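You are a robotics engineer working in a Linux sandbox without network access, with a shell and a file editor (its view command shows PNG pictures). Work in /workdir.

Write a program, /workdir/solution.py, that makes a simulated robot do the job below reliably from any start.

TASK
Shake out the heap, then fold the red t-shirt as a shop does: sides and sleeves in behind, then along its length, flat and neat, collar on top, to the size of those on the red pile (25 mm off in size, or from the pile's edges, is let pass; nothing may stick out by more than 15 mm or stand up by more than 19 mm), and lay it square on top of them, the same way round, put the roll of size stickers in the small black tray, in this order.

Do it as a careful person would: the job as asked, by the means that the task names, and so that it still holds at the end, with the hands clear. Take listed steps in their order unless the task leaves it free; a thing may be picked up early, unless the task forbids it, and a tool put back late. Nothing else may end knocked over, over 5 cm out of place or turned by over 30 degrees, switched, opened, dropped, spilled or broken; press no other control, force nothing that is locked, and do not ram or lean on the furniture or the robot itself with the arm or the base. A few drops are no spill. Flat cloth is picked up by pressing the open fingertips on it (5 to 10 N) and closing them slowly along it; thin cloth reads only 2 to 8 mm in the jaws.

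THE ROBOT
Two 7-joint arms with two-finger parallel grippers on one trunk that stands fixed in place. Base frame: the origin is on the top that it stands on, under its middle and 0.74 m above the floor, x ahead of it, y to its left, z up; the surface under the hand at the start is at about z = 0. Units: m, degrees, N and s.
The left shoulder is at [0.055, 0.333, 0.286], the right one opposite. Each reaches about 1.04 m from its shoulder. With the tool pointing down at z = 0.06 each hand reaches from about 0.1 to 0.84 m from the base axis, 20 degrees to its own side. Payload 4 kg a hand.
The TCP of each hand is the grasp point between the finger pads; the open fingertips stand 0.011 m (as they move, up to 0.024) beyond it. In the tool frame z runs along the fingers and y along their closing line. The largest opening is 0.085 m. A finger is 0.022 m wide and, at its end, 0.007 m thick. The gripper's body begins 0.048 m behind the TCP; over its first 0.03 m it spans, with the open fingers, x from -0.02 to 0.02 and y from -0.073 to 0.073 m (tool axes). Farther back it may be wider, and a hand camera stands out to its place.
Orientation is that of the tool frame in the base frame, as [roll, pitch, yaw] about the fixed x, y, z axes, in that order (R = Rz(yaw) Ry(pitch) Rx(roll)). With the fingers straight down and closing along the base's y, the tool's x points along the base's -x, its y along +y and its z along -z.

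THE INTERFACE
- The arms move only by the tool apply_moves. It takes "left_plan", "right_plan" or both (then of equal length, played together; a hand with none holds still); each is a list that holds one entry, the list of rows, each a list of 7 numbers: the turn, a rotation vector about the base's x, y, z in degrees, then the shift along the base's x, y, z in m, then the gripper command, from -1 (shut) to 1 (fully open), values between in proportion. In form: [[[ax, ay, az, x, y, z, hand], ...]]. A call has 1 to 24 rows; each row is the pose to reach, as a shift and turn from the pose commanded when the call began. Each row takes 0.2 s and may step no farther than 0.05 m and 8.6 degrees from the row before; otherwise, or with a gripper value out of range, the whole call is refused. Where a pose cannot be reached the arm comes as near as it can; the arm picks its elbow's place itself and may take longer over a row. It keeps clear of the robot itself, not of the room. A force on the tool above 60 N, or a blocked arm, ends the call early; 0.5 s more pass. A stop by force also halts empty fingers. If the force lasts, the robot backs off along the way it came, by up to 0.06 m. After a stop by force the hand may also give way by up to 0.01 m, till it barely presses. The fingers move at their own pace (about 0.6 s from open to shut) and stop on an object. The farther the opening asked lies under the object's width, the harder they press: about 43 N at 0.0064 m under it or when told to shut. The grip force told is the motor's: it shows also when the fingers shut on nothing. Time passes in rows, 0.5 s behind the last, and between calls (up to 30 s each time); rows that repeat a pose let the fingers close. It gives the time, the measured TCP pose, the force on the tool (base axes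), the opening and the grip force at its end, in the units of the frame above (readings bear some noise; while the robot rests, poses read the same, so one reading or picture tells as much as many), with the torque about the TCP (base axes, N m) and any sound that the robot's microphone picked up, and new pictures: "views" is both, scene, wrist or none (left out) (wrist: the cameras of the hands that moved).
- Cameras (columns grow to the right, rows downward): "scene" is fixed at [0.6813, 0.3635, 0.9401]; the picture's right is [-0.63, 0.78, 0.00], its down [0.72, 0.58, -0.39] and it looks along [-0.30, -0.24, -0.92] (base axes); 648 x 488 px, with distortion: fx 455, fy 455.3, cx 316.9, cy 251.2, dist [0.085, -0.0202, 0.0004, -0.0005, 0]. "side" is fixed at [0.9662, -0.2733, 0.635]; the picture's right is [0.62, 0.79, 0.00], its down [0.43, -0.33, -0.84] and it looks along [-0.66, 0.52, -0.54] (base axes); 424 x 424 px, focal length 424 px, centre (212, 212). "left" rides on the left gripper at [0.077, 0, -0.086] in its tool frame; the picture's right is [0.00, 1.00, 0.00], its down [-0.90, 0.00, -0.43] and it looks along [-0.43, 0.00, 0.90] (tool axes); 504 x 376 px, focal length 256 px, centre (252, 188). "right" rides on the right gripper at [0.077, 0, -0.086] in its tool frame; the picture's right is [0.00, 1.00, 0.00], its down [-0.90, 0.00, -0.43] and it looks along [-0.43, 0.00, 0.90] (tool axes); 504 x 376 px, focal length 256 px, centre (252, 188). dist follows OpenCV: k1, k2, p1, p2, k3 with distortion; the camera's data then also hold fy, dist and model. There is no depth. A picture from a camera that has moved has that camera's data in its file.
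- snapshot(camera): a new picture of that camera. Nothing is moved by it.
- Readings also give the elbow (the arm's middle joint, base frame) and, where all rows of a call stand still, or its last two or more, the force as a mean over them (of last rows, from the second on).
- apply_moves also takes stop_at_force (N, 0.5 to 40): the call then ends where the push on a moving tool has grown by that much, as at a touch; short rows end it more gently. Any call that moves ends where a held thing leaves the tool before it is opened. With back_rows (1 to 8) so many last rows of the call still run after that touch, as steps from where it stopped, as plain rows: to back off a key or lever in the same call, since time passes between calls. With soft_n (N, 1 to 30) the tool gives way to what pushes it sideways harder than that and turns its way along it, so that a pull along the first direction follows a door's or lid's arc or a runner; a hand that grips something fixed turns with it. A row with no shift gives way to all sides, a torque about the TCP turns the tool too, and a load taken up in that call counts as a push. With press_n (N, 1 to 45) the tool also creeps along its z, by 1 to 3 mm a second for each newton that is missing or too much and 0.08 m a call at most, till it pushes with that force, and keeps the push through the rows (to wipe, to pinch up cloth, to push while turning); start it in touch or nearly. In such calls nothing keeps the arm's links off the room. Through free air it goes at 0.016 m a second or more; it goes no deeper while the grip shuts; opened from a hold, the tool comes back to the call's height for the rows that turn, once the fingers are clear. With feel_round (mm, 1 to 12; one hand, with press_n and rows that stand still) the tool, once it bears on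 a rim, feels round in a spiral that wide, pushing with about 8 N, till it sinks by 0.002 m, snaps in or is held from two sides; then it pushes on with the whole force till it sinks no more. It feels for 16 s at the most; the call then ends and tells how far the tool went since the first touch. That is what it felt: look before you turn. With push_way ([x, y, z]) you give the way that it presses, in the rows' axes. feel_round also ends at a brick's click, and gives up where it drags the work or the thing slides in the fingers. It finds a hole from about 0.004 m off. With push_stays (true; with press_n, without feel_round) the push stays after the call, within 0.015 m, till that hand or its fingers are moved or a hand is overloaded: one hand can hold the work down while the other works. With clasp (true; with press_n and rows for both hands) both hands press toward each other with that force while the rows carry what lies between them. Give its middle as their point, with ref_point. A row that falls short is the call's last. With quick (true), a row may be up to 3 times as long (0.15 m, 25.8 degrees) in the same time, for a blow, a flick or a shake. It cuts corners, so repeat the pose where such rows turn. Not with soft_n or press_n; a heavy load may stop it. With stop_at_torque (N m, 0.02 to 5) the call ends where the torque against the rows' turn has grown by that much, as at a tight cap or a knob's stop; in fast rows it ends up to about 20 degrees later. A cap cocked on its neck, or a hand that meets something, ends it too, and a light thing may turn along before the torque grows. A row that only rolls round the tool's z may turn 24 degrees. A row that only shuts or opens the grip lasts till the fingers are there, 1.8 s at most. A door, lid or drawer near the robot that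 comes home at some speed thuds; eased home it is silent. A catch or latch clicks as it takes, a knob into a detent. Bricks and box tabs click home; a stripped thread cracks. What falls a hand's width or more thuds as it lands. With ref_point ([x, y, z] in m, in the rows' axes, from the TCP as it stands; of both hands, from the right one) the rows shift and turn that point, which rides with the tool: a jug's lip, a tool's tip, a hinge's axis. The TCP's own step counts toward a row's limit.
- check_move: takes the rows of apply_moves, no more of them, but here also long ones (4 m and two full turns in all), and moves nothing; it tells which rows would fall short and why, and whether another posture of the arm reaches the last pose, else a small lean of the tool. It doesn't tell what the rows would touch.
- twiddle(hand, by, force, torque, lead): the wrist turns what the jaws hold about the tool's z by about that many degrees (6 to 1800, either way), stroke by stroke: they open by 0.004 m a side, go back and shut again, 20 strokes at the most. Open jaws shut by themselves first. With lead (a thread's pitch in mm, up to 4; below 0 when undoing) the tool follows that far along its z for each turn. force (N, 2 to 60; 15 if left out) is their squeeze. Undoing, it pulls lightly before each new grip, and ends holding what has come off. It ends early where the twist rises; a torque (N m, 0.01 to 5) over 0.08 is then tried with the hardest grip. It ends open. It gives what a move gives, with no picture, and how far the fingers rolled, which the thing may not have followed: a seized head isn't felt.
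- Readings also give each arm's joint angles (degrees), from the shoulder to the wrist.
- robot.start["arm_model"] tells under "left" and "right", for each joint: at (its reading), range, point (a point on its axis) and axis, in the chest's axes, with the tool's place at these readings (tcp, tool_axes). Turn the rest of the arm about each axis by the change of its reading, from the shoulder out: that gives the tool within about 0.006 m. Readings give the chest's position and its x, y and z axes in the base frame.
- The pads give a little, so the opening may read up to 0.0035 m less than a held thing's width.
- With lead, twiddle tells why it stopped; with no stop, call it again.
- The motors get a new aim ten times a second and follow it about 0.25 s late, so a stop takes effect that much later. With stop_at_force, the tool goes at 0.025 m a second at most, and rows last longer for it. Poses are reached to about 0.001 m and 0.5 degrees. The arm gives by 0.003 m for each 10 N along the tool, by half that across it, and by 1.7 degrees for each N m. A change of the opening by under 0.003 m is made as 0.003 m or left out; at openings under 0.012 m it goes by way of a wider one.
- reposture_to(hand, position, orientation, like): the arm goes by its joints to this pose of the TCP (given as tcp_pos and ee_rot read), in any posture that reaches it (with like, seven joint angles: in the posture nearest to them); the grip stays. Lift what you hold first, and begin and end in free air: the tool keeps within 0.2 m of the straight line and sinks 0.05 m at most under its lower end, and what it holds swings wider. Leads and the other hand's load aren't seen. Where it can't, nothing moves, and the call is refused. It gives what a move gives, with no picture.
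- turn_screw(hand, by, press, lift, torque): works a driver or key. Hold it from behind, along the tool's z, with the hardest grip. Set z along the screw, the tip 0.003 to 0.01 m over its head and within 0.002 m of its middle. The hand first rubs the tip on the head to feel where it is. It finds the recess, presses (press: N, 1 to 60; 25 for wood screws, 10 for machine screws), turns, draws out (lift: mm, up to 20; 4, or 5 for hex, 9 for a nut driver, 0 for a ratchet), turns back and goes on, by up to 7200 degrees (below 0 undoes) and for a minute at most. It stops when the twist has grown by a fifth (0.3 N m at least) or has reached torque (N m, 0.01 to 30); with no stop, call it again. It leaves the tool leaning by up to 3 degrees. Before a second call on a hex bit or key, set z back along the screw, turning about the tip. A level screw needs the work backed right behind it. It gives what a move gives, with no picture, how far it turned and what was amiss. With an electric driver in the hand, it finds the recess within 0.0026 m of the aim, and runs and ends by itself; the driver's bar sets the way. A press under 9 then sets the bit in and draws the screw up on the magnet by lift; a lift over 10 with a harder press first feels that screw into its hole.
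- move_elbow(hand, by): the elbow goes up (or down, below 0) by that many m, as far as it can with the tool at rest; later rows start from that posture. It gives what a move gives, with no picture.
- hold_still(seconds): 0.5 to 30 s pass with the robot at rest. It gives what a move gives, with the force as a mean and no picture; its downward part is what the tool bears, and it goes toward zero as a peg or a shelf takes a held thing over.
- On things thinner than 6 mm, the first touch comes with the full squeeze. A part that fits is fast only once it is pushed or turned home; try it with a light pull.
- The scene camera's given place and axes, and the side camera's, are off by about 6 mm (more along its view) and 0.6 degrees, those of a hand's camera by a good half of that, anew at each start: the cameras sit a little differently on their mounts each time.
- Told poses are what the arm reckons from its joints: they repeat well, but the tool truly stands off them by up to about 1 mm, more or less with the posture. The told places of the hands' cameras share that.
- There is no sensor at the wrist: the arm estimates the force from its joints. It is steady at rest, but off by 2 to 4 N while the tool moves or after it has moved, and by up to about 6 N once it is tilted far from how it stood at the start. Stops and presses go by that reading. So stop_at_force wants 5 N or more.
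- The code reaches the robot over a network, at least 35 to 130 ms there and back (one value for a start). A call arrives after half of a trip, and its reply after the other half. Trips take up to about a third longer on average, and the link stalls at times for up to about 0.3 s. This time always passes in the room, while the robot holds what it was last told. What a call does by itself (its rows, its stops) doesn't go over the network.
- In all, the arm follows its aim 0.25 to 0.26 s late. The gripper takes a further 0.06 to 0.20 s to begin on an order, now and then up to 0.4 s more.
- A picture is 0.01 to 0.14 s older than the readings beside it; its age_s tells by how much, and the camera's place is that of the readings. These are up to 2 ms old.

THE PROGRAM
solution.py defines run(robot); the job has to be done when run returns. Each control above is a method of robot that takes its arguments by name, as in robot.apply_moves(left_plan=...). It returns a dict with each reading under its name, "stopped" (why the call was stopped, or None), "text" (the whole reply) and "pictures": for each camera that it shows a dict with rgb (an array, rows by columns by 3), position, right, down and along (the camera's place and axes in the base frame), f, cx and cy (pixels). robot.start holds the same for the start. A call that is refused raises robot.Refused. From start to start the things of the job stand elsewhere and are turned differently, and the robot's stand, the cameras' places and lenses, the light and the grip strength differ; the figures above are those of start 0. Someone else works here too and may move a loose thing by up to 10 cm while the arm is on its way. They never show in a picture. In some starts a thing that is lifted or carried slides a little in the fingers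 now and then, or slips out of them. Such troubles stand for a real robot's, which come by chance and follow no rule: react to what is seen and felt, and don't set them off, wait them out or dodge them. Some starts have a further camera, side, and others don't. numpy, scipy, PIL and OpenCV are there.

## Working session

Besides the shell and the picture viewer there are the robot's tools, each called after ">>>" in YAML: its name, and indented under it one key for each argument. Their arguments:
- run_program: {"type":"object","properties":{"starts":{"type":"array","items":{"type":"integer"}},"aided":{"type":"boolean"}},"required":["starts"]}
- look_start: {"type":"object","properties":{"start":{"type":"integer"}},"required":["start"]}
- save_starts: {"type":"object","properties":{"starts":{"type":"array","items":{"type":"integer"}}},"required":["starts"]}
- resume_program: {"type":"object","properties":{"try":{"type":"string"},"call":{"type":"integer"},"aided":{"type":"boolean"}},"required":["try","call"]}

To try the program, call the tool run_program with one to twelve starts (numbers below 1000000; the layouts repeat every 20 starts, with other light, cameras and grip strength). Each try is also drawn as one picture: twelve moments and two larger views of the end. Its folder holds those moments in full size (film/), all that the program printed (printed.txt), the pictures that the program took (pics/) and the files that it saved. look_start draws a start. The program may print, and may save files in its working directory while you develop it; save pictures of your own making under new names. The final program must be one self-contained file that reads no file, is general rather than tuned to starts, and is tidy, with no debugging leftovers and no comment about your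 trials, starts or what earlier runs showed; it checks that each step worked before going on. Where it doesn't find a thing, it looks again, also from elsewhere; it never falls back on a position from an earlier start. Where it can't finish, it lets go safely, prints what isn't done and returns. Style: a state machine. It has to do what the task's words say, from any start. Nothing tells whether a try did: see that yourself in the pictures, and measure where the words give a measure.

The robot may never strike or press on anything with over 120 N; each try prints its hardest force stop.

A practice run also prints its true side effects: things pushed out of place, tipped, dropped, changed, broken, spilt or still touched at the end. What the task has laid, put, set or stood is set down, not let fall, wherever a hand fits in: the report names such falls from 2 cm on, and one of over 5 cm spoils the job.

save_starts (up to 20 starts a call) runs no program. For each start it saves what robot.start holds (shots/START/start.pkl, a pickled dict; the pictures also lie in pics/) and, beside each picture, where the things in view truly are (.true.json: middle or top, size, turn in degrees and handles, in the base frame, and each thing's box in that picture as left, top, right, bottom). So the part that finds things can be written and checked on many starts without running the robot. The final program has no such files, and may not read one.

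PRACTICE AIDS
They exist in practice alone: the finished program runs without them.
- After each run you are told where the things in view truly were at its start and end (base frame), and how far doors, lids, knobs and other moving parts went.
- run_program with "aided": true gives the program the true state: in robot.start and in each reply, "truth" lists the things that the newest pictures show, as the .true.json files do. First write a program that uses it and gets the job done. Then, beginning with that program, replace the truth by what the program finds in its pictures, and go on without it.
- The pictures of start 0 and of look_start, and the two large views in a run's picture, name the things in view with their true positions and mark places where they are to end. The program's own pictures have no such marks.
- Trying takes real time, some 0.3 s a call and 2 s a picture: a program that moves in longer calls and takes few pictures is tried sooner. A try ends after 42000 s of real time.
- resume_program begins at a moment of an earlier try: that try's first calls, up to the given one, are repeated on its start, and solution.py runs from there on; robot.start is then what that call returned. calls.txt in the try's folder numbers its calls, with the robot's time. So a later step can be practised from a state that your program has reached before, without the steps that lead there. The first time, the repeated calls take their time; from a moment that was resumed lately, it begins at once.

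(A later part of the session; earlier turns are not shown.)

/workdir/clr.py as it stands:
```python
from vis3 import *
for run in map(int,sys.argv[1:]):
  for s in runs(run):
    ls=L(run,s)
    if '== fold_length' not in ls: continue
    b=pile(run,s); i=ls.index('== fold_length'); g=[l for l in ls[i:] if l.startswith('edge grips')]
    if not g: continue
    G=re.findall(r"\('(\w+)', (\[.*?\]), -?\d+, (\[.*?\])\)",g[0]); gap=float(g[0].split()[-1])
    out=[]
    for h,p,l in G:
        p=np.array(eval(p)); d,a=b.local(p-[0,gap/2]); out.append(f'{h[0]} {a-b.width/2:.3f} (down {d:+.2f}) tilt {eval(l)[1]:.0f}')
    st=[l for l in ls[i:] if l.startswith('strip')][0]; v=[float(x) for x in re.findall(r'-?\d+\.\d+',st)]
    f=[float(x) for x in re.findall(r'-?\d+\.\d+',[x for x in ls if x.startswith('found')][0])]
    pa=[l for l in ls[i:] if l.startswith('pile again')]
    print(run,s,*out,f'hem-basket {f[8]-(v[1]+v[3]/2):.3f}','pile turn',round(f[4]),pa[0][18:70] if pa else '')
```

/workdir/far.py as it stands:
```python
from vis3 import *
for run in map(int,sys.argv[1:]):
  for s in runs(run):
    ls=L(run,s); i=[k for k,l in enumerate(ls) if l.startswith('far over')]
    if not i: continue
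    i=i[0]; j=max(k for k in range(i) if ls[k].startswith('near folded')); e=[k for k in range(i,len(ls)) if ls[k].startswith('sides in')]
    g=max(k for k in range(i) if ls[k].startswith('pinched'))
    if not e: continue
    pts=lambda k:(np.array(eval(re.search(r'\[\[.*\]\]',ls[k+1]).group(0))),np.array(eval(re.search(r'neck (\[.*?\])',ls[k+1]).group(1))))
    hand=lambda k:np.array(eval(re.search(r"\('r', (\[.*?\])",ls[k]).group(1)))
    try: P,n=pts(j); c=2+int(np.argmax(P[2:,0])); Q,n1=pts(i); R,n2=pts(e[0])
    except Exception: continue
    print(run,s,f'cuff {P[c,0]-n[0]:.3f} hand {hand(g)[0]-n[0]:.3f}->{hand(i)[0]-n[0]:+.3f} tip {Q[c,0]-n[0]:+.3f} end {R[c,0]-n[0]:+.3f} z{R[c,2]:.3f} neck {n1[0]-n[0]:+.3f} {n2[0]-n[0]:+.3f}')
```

>>> run_program:
  starts: [21,23,24,25,26,29,31,32,33,34,35,38]
  aided: true

```text
start 21: the program ran to its end; ended at 204 s after 69 calls; force stops 0; side effects: band tee is still touched; picture: runs/014_start21/film.png
truly, at the start (base frame, m): red t-shirt middle [0.506, 0.065, 0.041], its own corners (two of the hem, then the upper outer ends) [[0.601, 0.078, 0.009], [0.498, 0.043, 0.001], [0.592, 0.172, 0.008], [0.581, 0.001, 0.001]], the middle of its top edge [0.4, 0.099, 0.004], 12% lying open; roll of size stickers middle [0.672, 0.435, 0.014], turned 79.0 degrees; band tray top [0.526, 0.441, 0.004], turned 85.0 degrees; small black tray middle [0.526, 0.441, 0.013], turned 85.0 degrees; pink face towel middle [0.41, 0.716, 0.033], its own corners [[0.42, 0.684, 0.007], [0.365, 0.808, 0.027], [0.468, 0.7, 0.007], [0.384, 0.618, 0.043]], 18% lying open; towel basket middle [0.395, 0.72, 0.05], turned 90.0 degrees; folded red t-shirt middle [0.533, -0.312, 0.029], turned 88.0 degrees
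truly, at the end (base frame, m): red t-shirt middle [0.673, 0.202, 0.431], its own corners (two of the hem, then the upper outer ends) [[0.67, 0.569, 0.689], [0.655, 0.535, 0.229], [0.647, 0.018, 0.101], [0.709, 0.083, 0.443]], the middle of its top edge [0.7, -0.099, 0.458], 12% lying open; roll of size stickers middle [0.732, 0.649, 0.014], turned 72.0 degrees; band tray top [0.608, 0.697, 0.004], turned 86.0 degrees
Setback in turn_over: test.
Not done: the shirt does not lie folded on the pile; the roll of stickers is not in the tray; the tray is not back in its place.

start 23: the program ran to its end; ended at 352 s after 117 calls; force stops 0; side effects: none; picture: runs/014_start23/film.png
truly, at the start (base frame, m): red t-shirt middle [0.494, -0.005, 0.041], its own corners (two of the hem, then the upper outer ends) [[0.399, -0.018, 0.009], [0.502, 0.017, 0.001], [0.408, -0.112, 0.008], [0.419, 0.059, 0.001]], the middle of its top edge [0.6, -0.039, 0.004], 12% lying open; roll of size stickers middle [0.642, 0.337, 0.014], turned 95.0 degrees; band tray top [0.505, 0.343, 0.004], turned 108.0 degrees; small black tray middle [0.505, 0.343, 0.013], turned 108.0 degrees
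truly, at the end (base frame, m): red t-shirt middle [0.511, 0.126, 0.038], its own corners (two of the hem, then the upper outer ends) [[0.516, 0.078, 0.002], [0.572, 0.209, 0.002], [0.464, 0.044, 0.025], [0.513, 0.207, 0.001]], the middle of its top edge [0.465, 0.142, 0.084], 14% lying open; roll of size stickers middle [0.724, 0.542, 0.014], turned 94.0 degrees; band tray top [0.603, 0.598, 0.004], turned 109.0 degrees; folded red t-shirt middle [0.475, -0.398, 0.029], turned 102.0 degrees; folded red t-shirt middle [0.474, -0.408, 0.009], turned 99.0 degrees
Setback in clear_roll: the roll was not carried.
Setback in take_shoulder: the shirt does not lie spread between a cuff and its hem.
Setback in take_shoulder: the shirt does not lie spread between a cuff and its hem.
Setback in take_shoulder: the shirt does not lie spread between a cuff and its hem.
Setback in take_shoulder: the shirt does not lie spread between a cuff and its hem.
Not done: the shirt does not lie folded on the pile; the roll of stickers is not in the tray; the tray is not back in its place.

start 24: the program ran to its end; ended at 347 s after 128 calls; force stops 0; side effects: none; picture: runs/014_start24/film.png
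truly, at the start (base frame, m): red t-shirt middle [0.406, -0.135, 0.041], its own corners (two of the hem, then the upper outer ends) [[0.501, -0.122, 0.009], [0.398, -0.157, 0.001], [0.492, -0.028, 0.008], [0.481, -0.199, 0.001]], the middle of its top edge [0.3, -0.101, 0.004], 12% lying open; roll of size stickers middle [0.598, 0.216, 0.014], turned 114.0 degrees; band tray top [0.379, 0.248, 0.004], turned 71.0 degrees; small black tray middle [0.379, 0.248, 0.013], turned 71.0 degrees
truly, at the end (base frame, m): red t-shirt middle [0.356, -0.464, 0.052], its own corners (two of the hem, then the upper outer ends) [[0.209, -0.546, 0.047], [0.234, -0.46, 0.058], [0.375, -0.435, 0.06], [0.315, -0.408, 0.052]], the middle of its top edge [0.175, -0.475, 0.041], 26% lying open; roll of size stickers middle [0.383, 0.251, 0.018], turned 115.0 degrees; band tray top [0.38, 0.251, 0.004], turned 70.0 degrees; small black tray middle [0.38, 0.251, 0.013], turned 70.0 degrees; pink face towel middle [0.31, 0.516, 0.033], its own corners [[0.32, 0.484, 0.007], [0.265, 0.608, 0.027], [0.368, 0.5, 0.007], [0.284, 0.418, 0.043]], 18% lying open; towel basket middle [0.295, 0.52, 0.05], turned 90.0 degrees; folded red t-shirt middle [0.335, -0.459, 0.029], turned 95.0 degrees; folded red t-shirt middle [0.332, -0.468, 0.009], turned 93.0 degrees
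Done.

start 25: the program ran to its end; ended at 265 s after 100 calls; force stops 0; side effects: none; picture: runs/014_start25/film.png
truly, at the start (base frame, m): red t-shirt middle [0.494, 0.195, 0.041], its own corners (two of the hem, then the upper outer ends) [[0.399, 0.182, 0.009], [0.502, 0.217, 0.001], [0.408, 0.088, 0.008], [0.419, 0.259, 0.001]], the middle of its top edge [0.6, 0.161, 0.004], 12% lying open; roll of size stickers middle [0.69, 0.504, 0.014], turned 123.0 degrees; band tray top [0.528, 0.548, 0.004], turned 90.0 degrees; small black tray middle [0.528, 0.548, 0.013], turned 90.0 degrees; pink face towel middle [0.41, 0.816, 0.033], its own corners [[0.42, 0.784, 0.007], [0.365, 0.908, 0.027], [0.468, 0.8, 0.007], [0.384, 0.718, 0.043]], 18% lying open; towel basket middle [0.395, 0.82, 0.05], turned 90.0 degrees; folded red t-shirt middle [0.515, -0.214, 0.029], turned 92.0 degrees; folded red t-shirt middle [0.51, -0.219, 0.009], turned 89.0 degrees
truly, at the end (base frame, m): red t-shirt middle [0.334, 0.102, 0.015], its own corners (two of the hem, then the upper outer ends) [[0.262, 0.231, 0.003], [0.378, 0.243, 0.014], [0.322, 0.096, 0.005], [0.412, 0.162, 0.014]], the middle of its top edge [0.355, 0.282, 0.002], 25% lying open; roll of size stickers middle [0.723, 0.746, 0.014], turned 129.0 degrees; band tray top [0.531, 0.546, 0.004], turned 90.0 degrees; small black tray middle [0.531, 0.546, 0.013], turned 90.0 degrees; pink face towel middle [0.41, 0.816, 0.033], its own corners [[0.42, 0.784, 0.007], [0.365, 0.908, 0.027], [0.468, 0.8, 0.007], [0.384, 0.718, 0.043]], 18% lying open; towel basket middle [0.395, 0.82, 0.05], turned 90.0 degrees
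Setback in clear_roll: the roll was not carried.
Setback in stack: the front of the folded shirt is not on top.
Not done: the shirt does not lie folded on the pile; the roll of stickers is not in the tray.

start 26: the program ran to its end; ended at 326 s after 115 calls; force stops 0; side effects: none; picture: runs/014_start26/film.png
truly, at the start (base frame, m): red t-shirt middle [0.506, -0.035, 0.041], its own corners (two of the hem, then the upper outer ends) [[0.601, -0.022, 0.009], [0.498, -0.057, 0.001], [0.592, 0.072, 0.008], [0.581, -0.099, 0.001]], the middle of its top edge [0.4, -0.001, 0.004], 12% lying open; roll of size stickers middle [0.659, 0.32, 0.014], turned 102.0 degrees; band tray top [0.494, 0.361, 0.004], turned 59.0 degrees; small black tray middle [0.494, 0.361, 0.013], turned 59.0 degrees; pink face towel middle [0.41, 0.616, 0.033], its own corners [[0.42, 0.584, 0.007], [0.365, 0.708, 0.027], [0.468, 0.6, 0.007], [0.384, 0.518, 0.043]], 18% lying open; towel basket middle [0.395, 0.62, 0.05], turned 90.0 degrees
truly, at the end (base frame, m): red t-shirt middle [0.494, -0.404, 0.052], its own corners (two of the hem, then the upper outer ends) [[0.334, -0.455, 0.043], [0.375, -0.345, 0.048], [0.486, -0.459, 0.044], [0.47, -0.339, 0.053]], the middle of its top edge [0.328, -0.372, 0.043], 27% lying open; roll of size stickers middle [0.491, 0.358, 0.018], turned 101.0 degrees; band tray top [0.492, 0.36, 0.004], turned 59.0 degrees; small black tray middle [0.492, 0.36, 0.013], turned 59.0 degrees; pink face towel middle [0.41, 0.616, 0.033], its own corners [[0.42, 0.584, 0.007], [0.365, 0.708, 0.027], [0.468, 0.6, 0.007], [0.384, 0.518, 0.043]], 18% lying open; towel basket middle [0.395, 0.62, 0.05], turned 90.0 degrees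; folded red t-shirt middle [0.465, -0.405, 0.029], turned 81.0 degrees; folded red t-shirt middle [0.461, -0.406, 0.009], turned 79.0 degrees
Setback in clear_roll: the roll was not carried.
Done.

start 29: the program ran to its end; ended at 354 s after 115 calls; force stops 0; side effects: none; picture: runs/014_start29/film.png
truly, at the start (base frame, m): red t-shirt middle [0.494, 0.095, 0.041], its own corners (two of the hem, then the upper outer ends) [[0.399, 0.082, 0.009], [0.502, 0.117, 0.001], [0.408, -0.012, 0.008], [0.419, 0.159, 0.001]], the middle of its top edge [0.6, 0.061, 0.004], 12% lying open; roll of size stickers middle [0.69, 0.423, 0.014], turned 84.0 degrees; band tray top [0.479, 0.463, 0.004], turned 94.0 degrees; pink face towel middle [0.41, 0.716, 0.033], its own corners [[0.42, 0.684, 0.007], [0.365, 0.808, 0.027], [0.468, 0.7, 0.007], [0.384, 0.618, 0.043]], 18% lying open; towel basket middle [0.395, 0.72, 0.05], turned 90.0 degrees; small black tray middle [0.479, 0.463, 0.013], turned 94.0 degrees
truly, at the end (base frame, m): red t-shirt middle [0.497, 0.253, 0.037], its own corners (two of the hem, then the upper outer ends) [[0.507, 0.356, 0.026], [0.619, 0.222, 0.002], [0.5, 0.391, 0.001], [0.493, 0.075, 0.038]], the middle of its top edge [0.455, 0.229, 0.042], 17% lying open; roll of size stickers middle [0.726, 0.645, 0.014], turned 83.0 degrees; band tray top [0.603, 0.701, 0.004], turned 95.0 degrees; folded red t-shirt middle [0.531, -0.3, 0.029], turned 105.0 degrees; folded red t-shirt middle [0.53, -0.307, 0.009], turned 103.0 degrees; pink face towel middle [0.41, 0.716, 0.033], its own corners [[0.42, 0.684, 0.007], [0.365, 0.808, 0.027], [0.468, 0.7, 0.007], [0.384, 0.618, 0.043]], 18% lying open; towel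 basket middle [0.395, 0.72, 0.05], turned 90.0 degrees
Setback in turn_over: test.
Setback in take_shoulder: the shirt does not lie spread between a cuff and its hem.
Setback in take_shoulder: the shirt does not lie spread between a cuff and its hem.
Setback in take_shoulder: the shirt does not lie spread between a cuff and its hem.
Not done: the shirt does not lie folded on the pile; the roll of stickers is not in the tray; the tray is not back in its place.

start 31: the program ran to its end; ended at 320 s after 117 calls; force stops 0; side effects: none; picture: runs/014_start31/film.png
truly, at the start (base frame, m): red t-shirt middle [0.456, -0.085, 0.041], its own corners (two of the hem, then the upper outer ends) [[0.551, -0.072, 0.009], [0.448, -0.107, 0.001], [0.542, 0.022, 0.008], [0.531, -0.149, 0.001]], the middle of its top edge [0.35, -0.051, 0.004], 12% lying open; roll of size stickers middle [0.646, 0.263, 0.014], turned 84.0 degrees; band tray top [0.478, 0.314, 0.004], turned 102.0 degrees; small black tray middle [0.478, 0.314, 0.013], turned 102.0 degrees
truly, at the end (base frame, m): red t-shirt middle [0.406, -0.472, 0.053], its own corners (two of the hem, then the upper outer ends) [[0.235, -0.522, 0.041], [0.275, -0.417, 0.055], [0.377, -0.528, 0.049], [0.458, -0.485, 0.055]], the middle of its top edge [0.232, -0.439, 0.041], 27% lying open; roll of size stickers middle [0.478, 0.316, 0.018], turned 91.0 degrees; band tray top [0.48, 0.316, 0.004], turned 101.0 degrees; small black tray middle [0.48, 0.316, 0.013], turned 101.0 degrees; pink face towel middle [0.36, 0.566, 0.033], its own corners [[0.37, 0.534, 0.007], [0.315, 0.658, 0.027], [0.418, 0.55, 0.007], [0.334, 0.468, 0.043]], 18% lying open; towel basket middle [0.345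, 0.57, 0.05], turned 90.0 degrees; folded red t-shirt middle [0.383, -0.46, 0.029], turned 86.0 degrees; folded red t-shirt middle [0.378, -0.458, 0.009], turned 83.0 degrees
Done.

start 32: the program ran to its end; ended at 364 s after 129 calls; force stops 0; side effects: none; picture: runs/014_start32/film.png
truly, at the start (base frame, m): red t-shirt middle [0.406, -0.035, 0.041], its own corners (two of the hem, then the upper outer ends) [[0.501, -0.022, 0.009], [0.398, -0.057, 0.001], [0.492, 0.072, 0.008], [0.481, -0.099, 0.001]], the middle of its top edge [0.3, -0.001, 0.004], 12% lying open; roll of size stickers middle [0.581, 0.313, 0.014], turned 112.0 degrees; band tray top [0.416, 0.341, 0.004], turned 92.0 degrees; small black tray middle [0.416, 0.341, 0.013], turned 92.0 degrees; pink face towel middle [0.31, 0.616, 0.033], its own corners [[0.32, 0.584, 0.007], [0.265, 0.708, 0.027], [0.368, 0.6, 0.007], [0.284, 0.518, 0.043]], 18% lying open; towel basket middle [0.295, 0.62, 0.05], turned 90.0 degrees
truly, at the end (base frame, m): red t-shirt middle [0.431, -0.437, 0.054], its own corners (two of the hem, then the upper outer ends) [[0.28, -0.515, 0.044], [0.329, -0.441, 0.057], [0.454, -0.399, 0.068], [0.421, -0.383, 0.063]], the middle of its top edge [0.248, -0.456, 0.041], 26% lying open; roll of size stickers middle [0.42, 0.348, 0.018], turned 117.0 degrees; band tray top [0.418, 0.345, 0.004], turned 92.0 degrees; small black tray middle [0.418, 0.345, 0.013], turned 92.0 degrees; pink face towel middle [0.31, 0.616, 0.033], its own corners [[0.32, 0.584, 0.007], [0.265, 0.708, 0.027], [0.368, 0.6, 0.007], [0.284, 0.518, 0.043]], 18% lying open; towel basket middle [0.295, 0.62, 0.05], turned 90.0 degrees; folded red t-shirt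 middle [0.404, -0.444, 0.029], turned 93.0 degrees; folded red t-shirt middle [0.401, -0.451, 0.009], turned 91.0 degrees
Setback in clear_roll: the roll was not carried.
Done.

start 33: the program ran to its end; ended at 336 s after 113 calls; force stops 0; side effects: none; picture: runs/014_start33/film.png
truly, at the start (base frame, m): red t-shirt middle [0.506, -0.035, 0.041], its own corners (two of the hem, then the upper outer ends) [[0.601, -0.022, 0.009], [0.498, -0.057, 0.001], [0.592, 0.072, 0.008], [0.581, -0.099, 0.001]], the middle of its top edge [0.4, -0.001, 0.004], 12% lying open; roll of size stickers middle [0.693, 0.326, 0.014], turned 105.0 degrees; band tray top [0.516, 0.354, 0.004], turned 93.0 degrees; small black tray middle [0.516, 0.354, 0.013], turned 93.0 degrees; pink face towel middle [0.41, 0.616, 0.033], its own corners [[0.42, 0.584, 0.007], [0.365, 0.708, 0.027], [0.468, 0.6, 0.007], [0.384, 0.518, 0.043]], 18% lying open; towel basket middle [0.395, 0.62, 0.05], turned 90.0 degrees
truly, at the end (base frame, m): red t-shirt middle [0.467, -0.377, 0.053], its own corners (two of the hem, then the upper outer ends) [[0.354, -0.453, 0.046], [0.353, -0.391, 0.048], [0.483, -0.36, 0.044], [0.446, -0.355, 0.056]], the middle of its top edge [0.278, -0.416, 0.041], 28% lying open; roll of size stickers middle [0.517, 0.36, 0.018], turned 105.0 degrees; band tray top [0.518, 0.357, 0.004], turned 93.0 degrees; small black tray middle [0.518, 0.357, 0.013], turned 93.0 degrees; pink face towel middle [0.41, 0.616, 0.033], its own corners [[0.42, 0.584, 0.007], [0.365, 0.708, 0.027], [0.468, 0.6, 0.007], [0.384, 0.518, 0.043]], 18% lying open; towel basket middle [0.395, 0.62, 0.05], turned 90.0 degrees; folded red t-shirt middle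 [0.436, -0.39, 0.029], turned 107.0 degrees; folded red t-shirt middle [0.436, -0.394, 0.009], turned 105.0 degrees
Done.

start 34: the program ran to its end; ended at 375 s after 127 calls; force stops 0; side effects: none; picture: runs/014_start34/film.png
truly, at the start (base frame, m): red t-shirt middle [0.406, -0.135, 0.041], its own corners (two of the hem, then the upper outer ends) [[0.501, -0.122, 0.009], [0.398, -0.157, 0.001], [0.492, -0.028, 0.008], [0.481, -0.199, 0.001]], the middle of its top edge [0.3, -0.101, 0.004], 12% lying open; roll of size stickers middle [0.555, 0.221, 0.014], turned 111.0 degrees; band tray top [0.426, 0.261, 0.004], turned 77.0 degrees; small black tray middle [0.426, 0.261, 0.013], turned 77.0 degrees; folded red t-shirt middle [0.366, -0.446, 0.029], turned 88.0 degrees; folded red t-shirt middle [0.36, -0.448, 0.009], turned 86.0 degrees
truly, at the end (base frame, m): red t-shirt middle [0.383, -0.437, 0.053], its own corners (two of the hem, then the upper outer ends) [[0.217, -0.526, 0.041], [0.267, -0.428, 0.052], [0.414, -0.415, 0.059], [0.371, -0.374, 0.061]], the middle of its top edge [0.211, -0.427, 0.041], 26% lying open; roll of size stickers middle [0.428, 0.26, 0.018], turned 114.0 degrees; band tray top [0.426, 0.261, 0.004], turned 76.0 degrees; small black tray middle [0.426, 0.261, 0.013], turned 76.0 degrees; pink face towel middle [0.31, 0.516, 0.033], its own corners [[0.32, 0.484, 0.007], [0.265, 0.608, 0.027], [0.368, 0.5, 0.007], [0.284, 0.418, 0.043]], 18% lying open; towel basket middle [0.295, 0.52, 0.05], turned 90.0 degrees; folded red t-shirt middle [0.366, -0.446, 0.029], turned 88.0 degrees; folded red t-shirt middle [0.36, -0.448, 0.009], turned 86.0 degrees
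Done.

start 35: the program ran to its end; ended at 333 s after 118 calls; force stops 0; side effects: none; picture: runs/014_start35/film.png
truly, at the start (base frame, m): red t-shirt middle [0.444, -0.055, 0.041], its own corners (two of the hem, then the upper outer ends) [[0.349, -0.068, 0.009], [0.452, -0.033, 0.001], [0.358, -0.162, 0.008], [0.369, 0.009, 0.001]], the middle of its top edge [0.55, -0.089, 0.004], 12% lying open; roll of size stickers middle [0.606, 0.279, 0.014], turned 51.0 degrees; band tray top [0.454, 0.291, 0.004], turned 119.0 degrees; small black tray middle [0.454, 0.291, 0.013], turned 119.0 degrees; pink face towel middle [0.36, 0.566, 0.033], its own corners [[0.37, 0.534, 0.007], [0.315, 0.658, 0.027], [0.418, 0.55, 0.007], [0.334, 0.468, 0.043]], 18% lying open; towel basket middle [0.345, 0.57, 0.05], turned 90.0 degrees
truly, at the end (base frame, m): red t-shirt middle [0.398, -0.425, 0.053], its own corners (two of the hem, then the upper outer ends) [[0.26, -0.507, 0.042], [0.293, -0.414, 0.055], [0.427, -0.391, 0.066], [0.369, -0.376, 0.063]], the middle of its top edge [0.207, -0.421, 0.041], 28% lying open; roll of size stickers middle [0.456, 0.291, 0.018], turned 52.0 degrees; band tray top [0.457, 0.292, 0.004], turned 119.0 degrees; small black tray middle [0.457, 0.292, 0.013], turned 119.0 degrees; pink face towel middle [0.36, 0.566, 0.033], its own corners [[0.37, 0.534, 0.007], [0.315, 0.658, 0.027], [0.418, 0.55, 0.007], [0.334, 0.468, 0.043]], 18% lying open; towel basket middle [0.345, 0.57, 0.05], turned 90.0 degrees; folded red t-shirt middle [0.377, -0.43, 0.029], turned 95.0 degrees; folded red t-shirt middle [0.373, -0.438, 0.009], turned 92.0 degrees
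Done.

start 38: the program ran to its end; ended at 346 s after 118 calls; force stops 0; side effects: none; picture: runs/014_start38/film.png
truly, at the start (base frame, m): red t-shirt middle [0.394, -0.005, 0.041], its own corners (two of the hem, then the upper outer ends) [[0.299, -0.018, 0.009], [0.402, 0.017, 0.001], [0.308, -0.112, 0.008], [0.319, 0.059, 0.001]], the middle of its top edge [0.5, -0.039, 0.004], 12% lying open; roll of size stickers middle [0.551, 0.308, 0.014], turned 100.0 degrees; band tray top [0.378, 0.35, 0.004], turned 106.0 degrees; small black tray middle [0.378, 0.35, 0.013], turned 106.0 degrees; pink face towel middle [0.31, 0.616, 0.033], its own corners [[0.32, 0.584, 0.007], [0.265, 0.708, 0.027], [0.368, 0.6, 0.007], [0.284, 0.518, 0.043]], 18% lying open; towel basket middle [0.295, 0.62, 0.05], turned 90.0 degrees
truly, at the end (base frame, m): red t-shirt middle [0.374, -0.436, 0.052], its own corners (two of the hem, then the upper outer ends) [[0.182, -0.541, 0.043], [0.23, -0.441, 0.051], [0.364, -0.528, 0.049], [0.423, -0.4, 0.062]], the middle of its top edge [0.201, -0.447, 0.045], 26% lying open; roll of size stickers middle [0.38, 0.352, 0.018], turned 99.0 degrees; band tray top [0.381, 0.352, 0.004], turned 106.0 degrees; small black tray middle [0.381, 0.352, 0.013], turned 106.0 degrees; pink face towel middle [0.31, 0.616, 0.033], its own corners [[0.32, 0.584, 0.007], [0.265, 0.708, 0.027], [0.368, 0.6, 0.007], [0.284, 0.518, 0.043]], 18% lying open; towel basket middle [0.295, 0.62, 0.05], turned 90.0 degrees; folded red t-shirt middle [0.348, -0.442, 0.029], turned 95.0 degrees; folded red t-shirt middle [0.344, -0.451, 0.009], turned 93.0 degrees
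Done.
```

```bash
cd /workdir; cp tmp/variants_013.json tmp/variants_014.json; python far.py 14; python clr.py 14 | cut -c1-150; for s in 24 25 26 31 32 33 34 35 38; do echo -n "$s "; grep -E "^(packet|result)" runs/014_start$s/log.txt | sed -E 's/np.float64//g; s/([0-9]\.[0-9]{3})[0-9]+/\1/g; s/array//' | tr '\n' ' ' | cut -c1-220; grep -A1 "^stacked" runs/014_start$s/log.txt | grep -o "top [0-9.]*"; done; python vis3.py 14 strip 24 25 26 31 32 33 34 35 38
```

```text
14 24 cuff 0.359 hand 0.301->-0.073 tip -0.072 end -0.083 z0.024 neck +0.002 +0.002
14 25 cuff 0.359 hand 0.361->-0.081 tip -0.081 end -0.090 z0.020 neck +0.000 -0.001
14 26 cuff 0.363 hand 0.360->-0.077 tip -0.071 end -0.083 z0.019 neck +0.000 +0.000
14 31 cuff 0.361 hand 0.357->-0.051 tip -0.045 end -0.101 z0.024 neck +0.001 +0.000
14 32 cuff 0.366 hand 0.300->-0.048 tip -0.041 end -0.050 z0.023 neck -0.006 -0.006
14 33 cuff 0.356 hand 0.354->-0.081 tip -0.077 end -0.088 z0.022 neck +0.001 +0.001
14 34 cuff 0.361 hand 0.299->-0.093 tip -0.093 end -0.097 z0.028 neck -0.001 -0.002
14 35 cuff 0.363 hand 0.345->-0.085 tip -0.072 end -0.087 z0.020 neck -0.002 -0.002
14 38 cuff 0.356 hand 0.283->-0.084 tip -0.083 end -0.125 z0.031 neck -0.003 -0.003
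14 24 l 0.030 (down +0.11) tilt -0 r 0.059 (down -0.09) tilt -0 hem-basket 0.010 pile turn 5 [-0.00021743,  0.00086597]), -0.07244102681443376, n
14 25 l 0.076 (down -0.07) tilt 5 r 0.085 (down -0.26) tilt 5 hem-basket 0.031 pile turn 1 [-0.17883221,  0.32704317]), -91.32113027276375, np.
14 26 l 0.053 (down -0.04) tilt 5 r 0.044 (down -0.25) tilt 5 hem-basket 0.020 pile turn -10 [ 1.50306980e-05, -1.38002054e-03]), -0.103888626795
14 31 l 0.064 (down +0.04) tilt -0 r 0.050 (down -0.17) tilt -0 hem-basket 0.033 pile turn -4 [-3.22138260e-05,  1.50943168e-04]), 0.0502343761322
14 32 l 0.041 (down +0.03) tilt 0 r 0.064 (down -0.17) tilt 0 hem-basket 0.078 pile turn 3 [0.00137393, 0.00036627]), -0.001633777923728097, np
14 33 l 0.050 (down +0.07) tilt 5 r 0.116 (down -0.12) tilt 5 hem-basket 0.009 pile turn 17 [ 0.00160667, -0.00047513]), -0.23905421237991575, n
14 34 l 0.023 (down +0.05) tilt 0 r 0.041 (down -0.14) tilt 0 hem-basket 0.014 pile turn -2 [0.00027652, 0.00023488]), -0.34670983259078403, np.
14 35 l 0.045 (down +0.06) tilt 3 r 0.074 (down -0.13) tilt 3 hem-basket 0.011 pile turn 4 [ 3.76572497e-04, -8.69142213e-05]), -0.133910080526
14 38 l 0.047 (down +0.10) tilt 2 r 0.086 (down -0.10) tilt 2 hem-basket 0.074 pile turn 5 [ 0.00186402, -0.00111841]), -0.04319932779537794, n
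24 packet [0.331, 0.054] -90.009 0.362 0.251 sun [0.061, 0.018] -84.941 stray 0.013 ink 0.022 result (([-0.000, -0.001]), 0.067, (0.352), (0.266)) stray 0.007 ink 0.019 
top 0.077
25 26 packet [0.363, 0.041] -89.104 0.362 0.261 sun [0.064, 0.023] -85.433 stray 0.011 ink 0.021 result (([0.002, 0.001]), -0.289, (0.352), (0.273)) stray 0.005 ink 0.02 
top 0.078
31 packet [0.377, 0.051] -83.824 0.338 0.263 sun [0.068, 0.013] -81.221 stray 0.01 ink 0.021 result (([ 0.001, -0.005 ]), -1.053, (0.343), (0.277)) stray 0.013 ink 0.02 
top 0.088
32 packet [0.328, 0.067] -91.612 0.359 0.25 sun [0.066, 0.018] -85.481 stray 0.008 ink 0.021 result (([0.003, 0.001 ]), 0.929, (0.353), (0.268)) stray 0.006 ink 0.019 
top 0.085
33 packet [0.388, 0.045] -88.255 0.349 0.253 sun [0.06, 0.02] -85.991 stray 0.006 ink 0.021 result (([0.008, 0.002]), 1.869, (0.350), (0.269)) stray 0.011 ink 0.018 
top 0.078
34 packet [0.312, 0.046] -89.582 0.357 0.252 sun [0.064, 0.03] -86.473 stray 0.012 ink 0.02 result (([-0.003 ,  0.004]), 1.579, (0.343), (0.268)) stray 0.008 ink 0.018 
top 0.078
35 packet [0.337, 0.044] -86.337 0.353 0.254 sun [0.052, 0.026] -83.962 stray 0.007 ink 0.02 result (([-0.001, -0.000]), -1.005, (0.357), (0.265)) stray 0.005 ink 0.019 
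top 0.08
38 packet [0.36, 0.056] -88.129 0.342 0.254 sun [0.076, 0.029] -81.277 stray 0.003 ink 0.019 result (([0.001, 0.002]), 1.113, (0.336), (0.264)) stray 0.005 ink 0.019 
top 0.078
```

View /workdir/tmp/a.png

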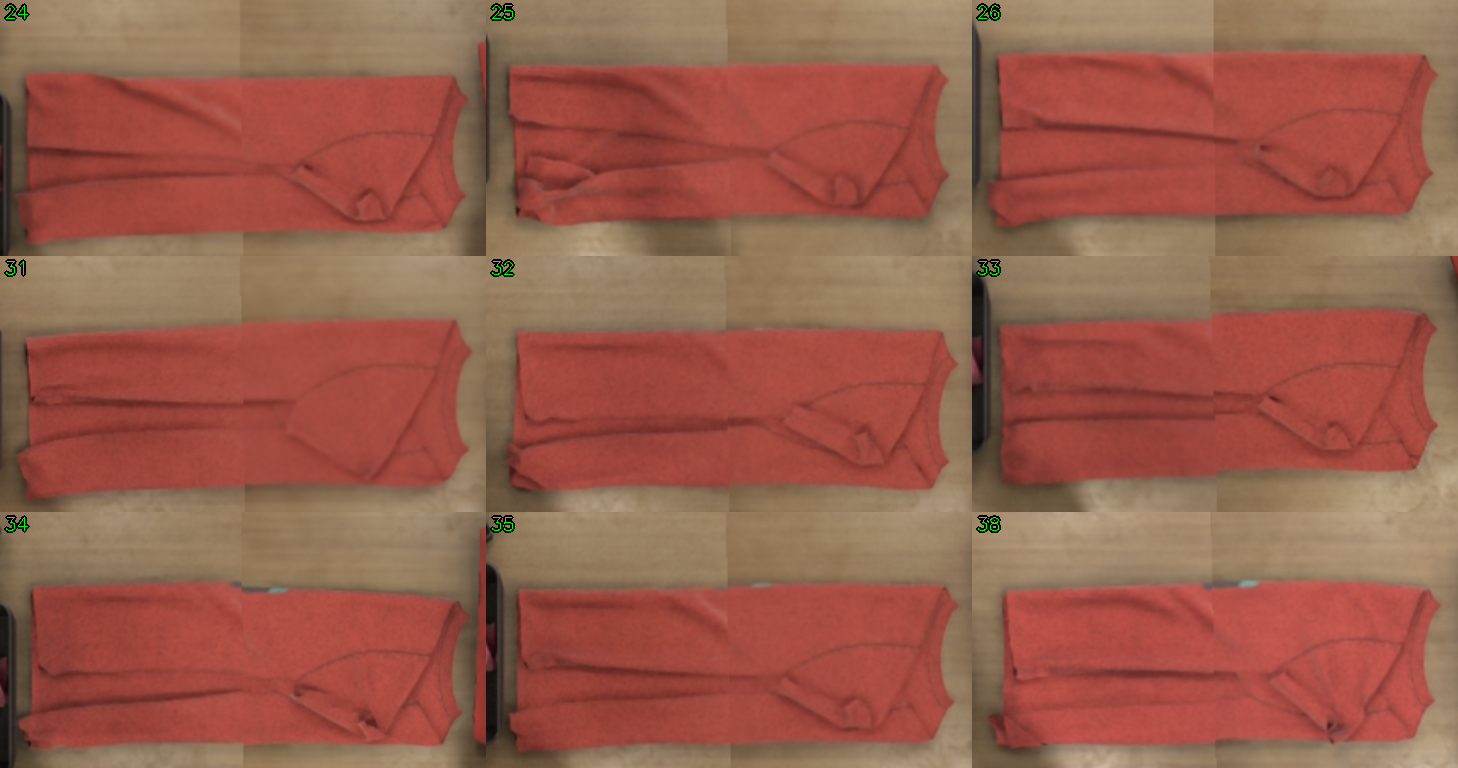

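```bash
cd /workdir; python vis3.py 14 stack; awk '/^== stack/{p=1} p' runs/014_start25/log.txt | sed -E 's/real=[0-9]+//' | cut -c1-200 | head -8; grep -n "def find_pile" -A32 src/30_things.py | cut -c1-170; grep -n "def find_print" -A26 src/[34]0*.py | cut -c1-170
```

```text
== stack
  ! move False ['left', 'right'] t=236.4 stopped in row 8 (right hand): the arm was blocked (hand on the other arm); the commanded pose is now the measured one ['stopped in row 8 (right hand): the arm
unwinding left [-4.5, 4.6, -45.5, 91.1, 9.4, 77.6, -45.6]
pile again (array([-0.17883221,  0.32704317]), -91.32113027276375, np.float64(0.32200000000000023), np.float64(0.23350000000000026))
TROUBLE the front of the folded shirt is not on top
== give_up
== return_tray
tray t=256.1  ('l', [0.603, 0.751, 0.009], [0.3, 1.0, 0.6], 0.0029, -8) ('r', [0.36, 0.114, 0.38], [-1.8, -0.1, 1.0], 0.0847, -33) 
90:def find_pile(view, top=PILE_TOP):
91-    """The top one of the folded shirts."""
92-    plan = view.plan(top)
93-    found = find_print(plan)
94-    if found is None:
95-        return None
96-    return Box(found[0] - 0.075 * found[1], found[1], 0.36, 0.28).fitted(plan.cloth(), plan.seen)
src/30_things.py:78:def find_print(plan):
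src/30_things.py-79-    """The middle of the print's sun and the way from it to the waves, which lie away from the collar."""
src/30_things.py-80-    for waves in blobs(morph(plan.teal, cv2.MORPH_CLOSE, 0.005), 0.002):
src/30_things.py-81-        middle = GRID[waves].mean(0)
src/30_things.py-82-        way = np.linalg.eigh(np.cov(GRID[waves].T))[1][:, 0]
src/30_things.py-83-        sun = morph(plan.bright & (np.linalg.norm(GRID - middle, axis=-1) < 0.11) & plan.cloth(), cv2.MORPH_OPEN, 0.02)
src/30_things.py-84-        if area(sun) > 0.0025:
src/30_things.py-85-            sun = GRID[blobs(sun, 0)[0]].mean(0)
src/30_things.py-86-            return sun, way * np.sign(way @ (middle - sun))
src/30_things.py-87-    return None
src/30_things.py-88-
src/30_things.py-89-
src/30_things.py-90-def find_pile(view, top=PILE_TOP):
src/30_things.py-91-    """The top one of the folded shirts."""
src/30_things.py-92-    plan = view.plan(top)
src/30_things.py-93-    found = find_print(plan)
src/30_things.py-94-    if found is None:
src/30_things.py-95-        return None
src/30_things.py-96-    return Box(found[0] - 0.075 * found[1], found[1], 0.36, 0.28).fitted(plan.cloth(), plan.seen)
```

View /workdir/tmp/a.png

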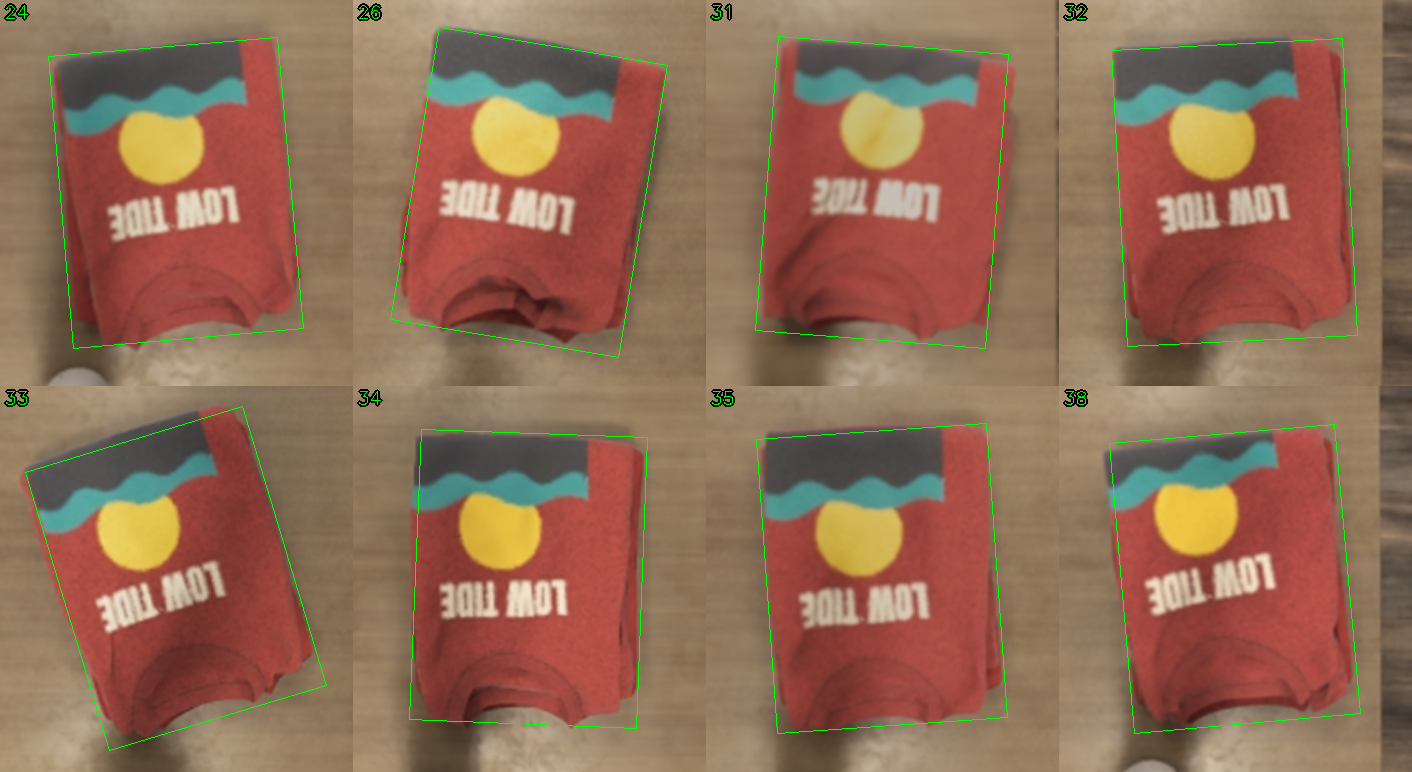

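```bash
cd /workdir; grep -H "  ! " runs/01[24]_start*/log.txt | sed -E 's/runs.//; s/.log.txt//' | cut -c1-230 | head -20; grep -n "worst" fake.py | cut -c1-260; sed -n 87,149p src/10_motion.py | cut -c1-170;  sed -n 193,260p src/10_motion.py | cut -c1-170
```

```text
012_start13:  ! move False ['left', 'right'] t=106.4 None [] [-17.2, 36.1, -44.8, 25.8, 38.1, 75.5, 67.2] [-10.9, 36.9, -47.7, 25.3, 40.9, 77.5, 60.4]
012_start13:  ! move False ['left', 'right'] t=111.2 None [] [-45.6, 31.5, -29.6, 140.8, 41.5, 22.6, 48.9] [-31.4, 28.4, -44.6, 140.9, 38.3, 31.2, 23.9]
012_start16:  ! move False ['left', 'right'] t=113.4 None [] [-13.1, 35.2, -36.2, 27.4, 30.6, 72.8, 65.5] [-11.6, 35.9, -34.7, 25.6, 29.4, 74.1, 65.7]
012_start17:  ! move False ['left', 'right'] t=121.4 None [] [-22.5, 36.6, -40.6, 26.3, 35.1, 72.5, 73.7] [2.9, 32.4, -12.0, 27.4, 9.9, 72.1, 61.0]
012_start17:  ! move False ['left', 'right'] t=125.8 None [] [-60.9, 30.0, -27.4, 138.1, 41.5, 20.7, 66.6] [12.6, 23.7, -14.5, 141.4, 15.5, 20.6, 29.1]
012_start17:  ! move False ['left', 'right'] t=187.6 None [] [-19.2, 34.6, -23.8, 26.6, 20.0, 70.5, 77.4] [3.2, 32.3, -10.7, 28.1, 8.9, 71.6, 61.2]
012_start17:  ! move False ['left', 'right'] t=192.1 None [] [-50.0, 28.2, -13.5, 138.3, 24.1, 16.8, 84.8] [14.3, 22.7, -12.8, 141.4, 12.7, 20.9, 31.6]
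012_start17:  ! move False ['left', 'right'] t=253.1 None [] [-19.6, 35.5, -27.3, 25.9, 23.6, 71.6, 76.6] [2.8, 33.2, -13.0, 26.6, 11.1, 72.8, 60.5]
012_start17:  ! move False ['left', 'right'] t=258.2 None [] [-52.4, 27.4, -15.5, 138.4, 24.3, 17.4, 85.4] [12.1, 22.3, -14.9, 141.7, 14.2, 21.1, 30.3]
012_start19:  ! move False ['left', 'right'] t=325.2 stopped in row 6 (left hand): the arm was blocked; the commanded pose is now the measured one ['stopped in row 6 (left hand): the arm was blocked; the commanded pose is now the 
012_start2:  ! move False ['left'] t=130.6 stopped in row 8 (left hand): the held thing left the tool; the commanded pose is now the measured one ['stopped in row 8 (left hand): the held thing left the tool; the commanded pose is 
012_start2:  ! move False ['left'] t=172.1 stopped in row 8 (left hand): the held thing left the tool; the commanded pose is now the measured one ['stopped in row 8 (left hand): the held thing left the tool; the commanded pose is 
012_start2:  ! move False ['left'] t=232.2 stopped in row 8 (left hand): the held thing left the tool; the commanded pose is now the measured one ['stopped in row 8 (left hand): the held thing left the tool; the commanded pose is 
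012_start2:  ! move False ['left'] t=234.5 None [] [35.4, 54.0, -38.5, 85.5, 39.9, 53.4, 9.9]
012_start5:  ! move False ['left', 'right'] t=105.9 None [] [-26.0, 38.1, -41.8, 25.9, 37.0, 69.7, 77.2] [1.1, 35.7, -34.4, 26.5, 29.4, 72.0, 52.5]
012_start5:  ! move False ['left', 'right'] t=111.0 None [] [-72.8, 33.9, -35.3, 131.3, 44.1, 28.0, 71.5] [8.6, 25.5, -31.5, 139.3, 33.2, 22.9, 1.1]
012_start7:  ! move False ['left', 'right'] t=184.6 None [] [-21.6, 38.0, -31.6, 28.1, 26.9, 69.6, 76.0] [-3.6, 35.9, -40.7, 26.9, 34.5, 73.6, 54.1]
012_start7:  ! move False ['left', 'right'] t=189.8 None [] [-63.6, 19.8, -25.6, 139.3, 20.6, 22.5, 90.4] [0.7, 23.9, -31.6, 141.5, 30.7, 23.8, 11.0]
012_start7:  ! move False ['left', 'right'] t=332.8 stopped in row 3 (left hand): the force on the tool changed by as much as was asked; the commanded pose now lies on the row's line, as far along as the tool got ["stopped in row 
012_start7:  ! move False ['left', 'right'] t=339.3 None [] [-49.5, 27.3, -12.6, 138.3, 22.4, 17.2, 86.5] [22.4, 15.2, -6.6, 142.8, 5.7, 23.0, 36.3]
30:        worst={h:(0,0) for h in P}; g=(9,)
37:                worst[h]=max(worst[h],(e,a)); s.w[h]=max(0.006,(r[6]+1)*0.0425)
40:            if worst[h][0]>0.002 or worst[h][1]>1: print('call',s.ncall+1,h,'short',np.round(worst[h],3),np.round(np.degrees(s.q[h])),np.round(s.arm[h].fk(s.q[h])[0],2))
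41:        s.worst=min(getattr(s,'worst',(9,)),g)
class Arms:
    """Moves the fingertips of one or both hands through waypoints."""

    def __init__(self, robot):
        self.robot = robot
        self.reply = robot.start
        self.gap = {h: self.width(h) if self.width(h) > 0.016 else 0.0 for h in HANDS}

    def width(self, hand):
        return self.reply[hand + '_grip_width']

    def force(self, hand):
        return np.array(self.reply[hand + '_force'])

    def tcp(self, hand):
        turn = Rotation.from_euler('xyz', self.reply[hand + '_ee_rot'], degrees=True)
        return np.array(self.reply[hand + '_tcp_pos']), turn

    def state(self, hand):
        """x, y, z of the fingertips, yaw, lean (two numbers) and opening."""
        p, turn = self.tcp(hand)
        axis = turn.apply([0, 0, 1])
        lean = unit(axis[:2]) * np.degrees(np.arccos(np.clip(-axis[2], -1, 1)))
        yaw = -np.degrees((tool_rotation(0, lean).inv() * turn).as_rotvec()[2])
        return np.r_[p + TIP * axis, wrap(yaw, 160 * SIDE[hand]), lean, self.gap[hand]]

    def tip(self, hand):
        return self.state(hand)[:3]

    def unwind(self, hand, state):
        """Go to a state in the elbow-up posture that all other moves count on."""
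        azimuth = -SIDE[hand] * heading(state[:3] - SHOULDER[hand])
        like = [azimuth, 15, 0, 85, 0, 80, wrap(180 - azimuth - SIDE[hand] * state[3])]
        place, turn = self.pose(hand, state)
        self.reply = self.robot.reposture_to(hand=hand, position=place.tolist(), like=like,
                                             orientation=turn.as_euler('xyz', degrees=True).tolist())

    def keep_elbow_up(self, hand):
        """Bring back an elbow that has swung aside, if the hand is open and in free air."""
        if abs(self.reply[hand + '_joint angles'][2]) > 40 and self.gap[hand] > 0.06 and self.tip(hand)[2] > 0.28:
            log('unwinding', hand, self.reply[hand + '_joint angles'])
            try:
                self.unwind(hand, self.state(hand))
            except self.robot.Refused:
                pass

    @staticmethod
    def pose(hand, state):
        lean = least_lean(hand, state[:3], state[4:6])
        turn = tool_rotation(state[3], state[4:6] if lean is None else lean)
        return state[:3] - TIP * turn.apply([0, 0, 1]), turn

    def leg(self, begin, end, step, turn, least):
        """Evenly spaced rows from one state of the hands to the next."""
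        share = np.linspace(0, 1, 17)
        cost = np.full(len(share) - 1, 1e-6)
        for h in begin:
            poses = [self.pose(h, begin[h] + u * (end[h] - begin[h])) for u in share]
            cost = np.maximum(cost, [max(np.linalg.norm(b[0] - a[0]) / step, np.degrees((b[1] * a[1].inv()).magnitude()) / turn)
                                     for a, b in zip(poses, poses[1:])])
        total = np.r_[0, np.cumsum(cost)]
        count = max(least, int(np.ceil(total[-1])))
        shares = np.interp(np.arange(1, count + 1) / count, total / total[-1], share)
            if share == 1:
                rest.pop(0)
            if not rest:
                options = dict(options, views=views) if views else options
                break
        self.reply = self.robot.apply_moves(**{h + '_plan': [plan] for h, plan in plans.items()}, **options)
        return rest
```

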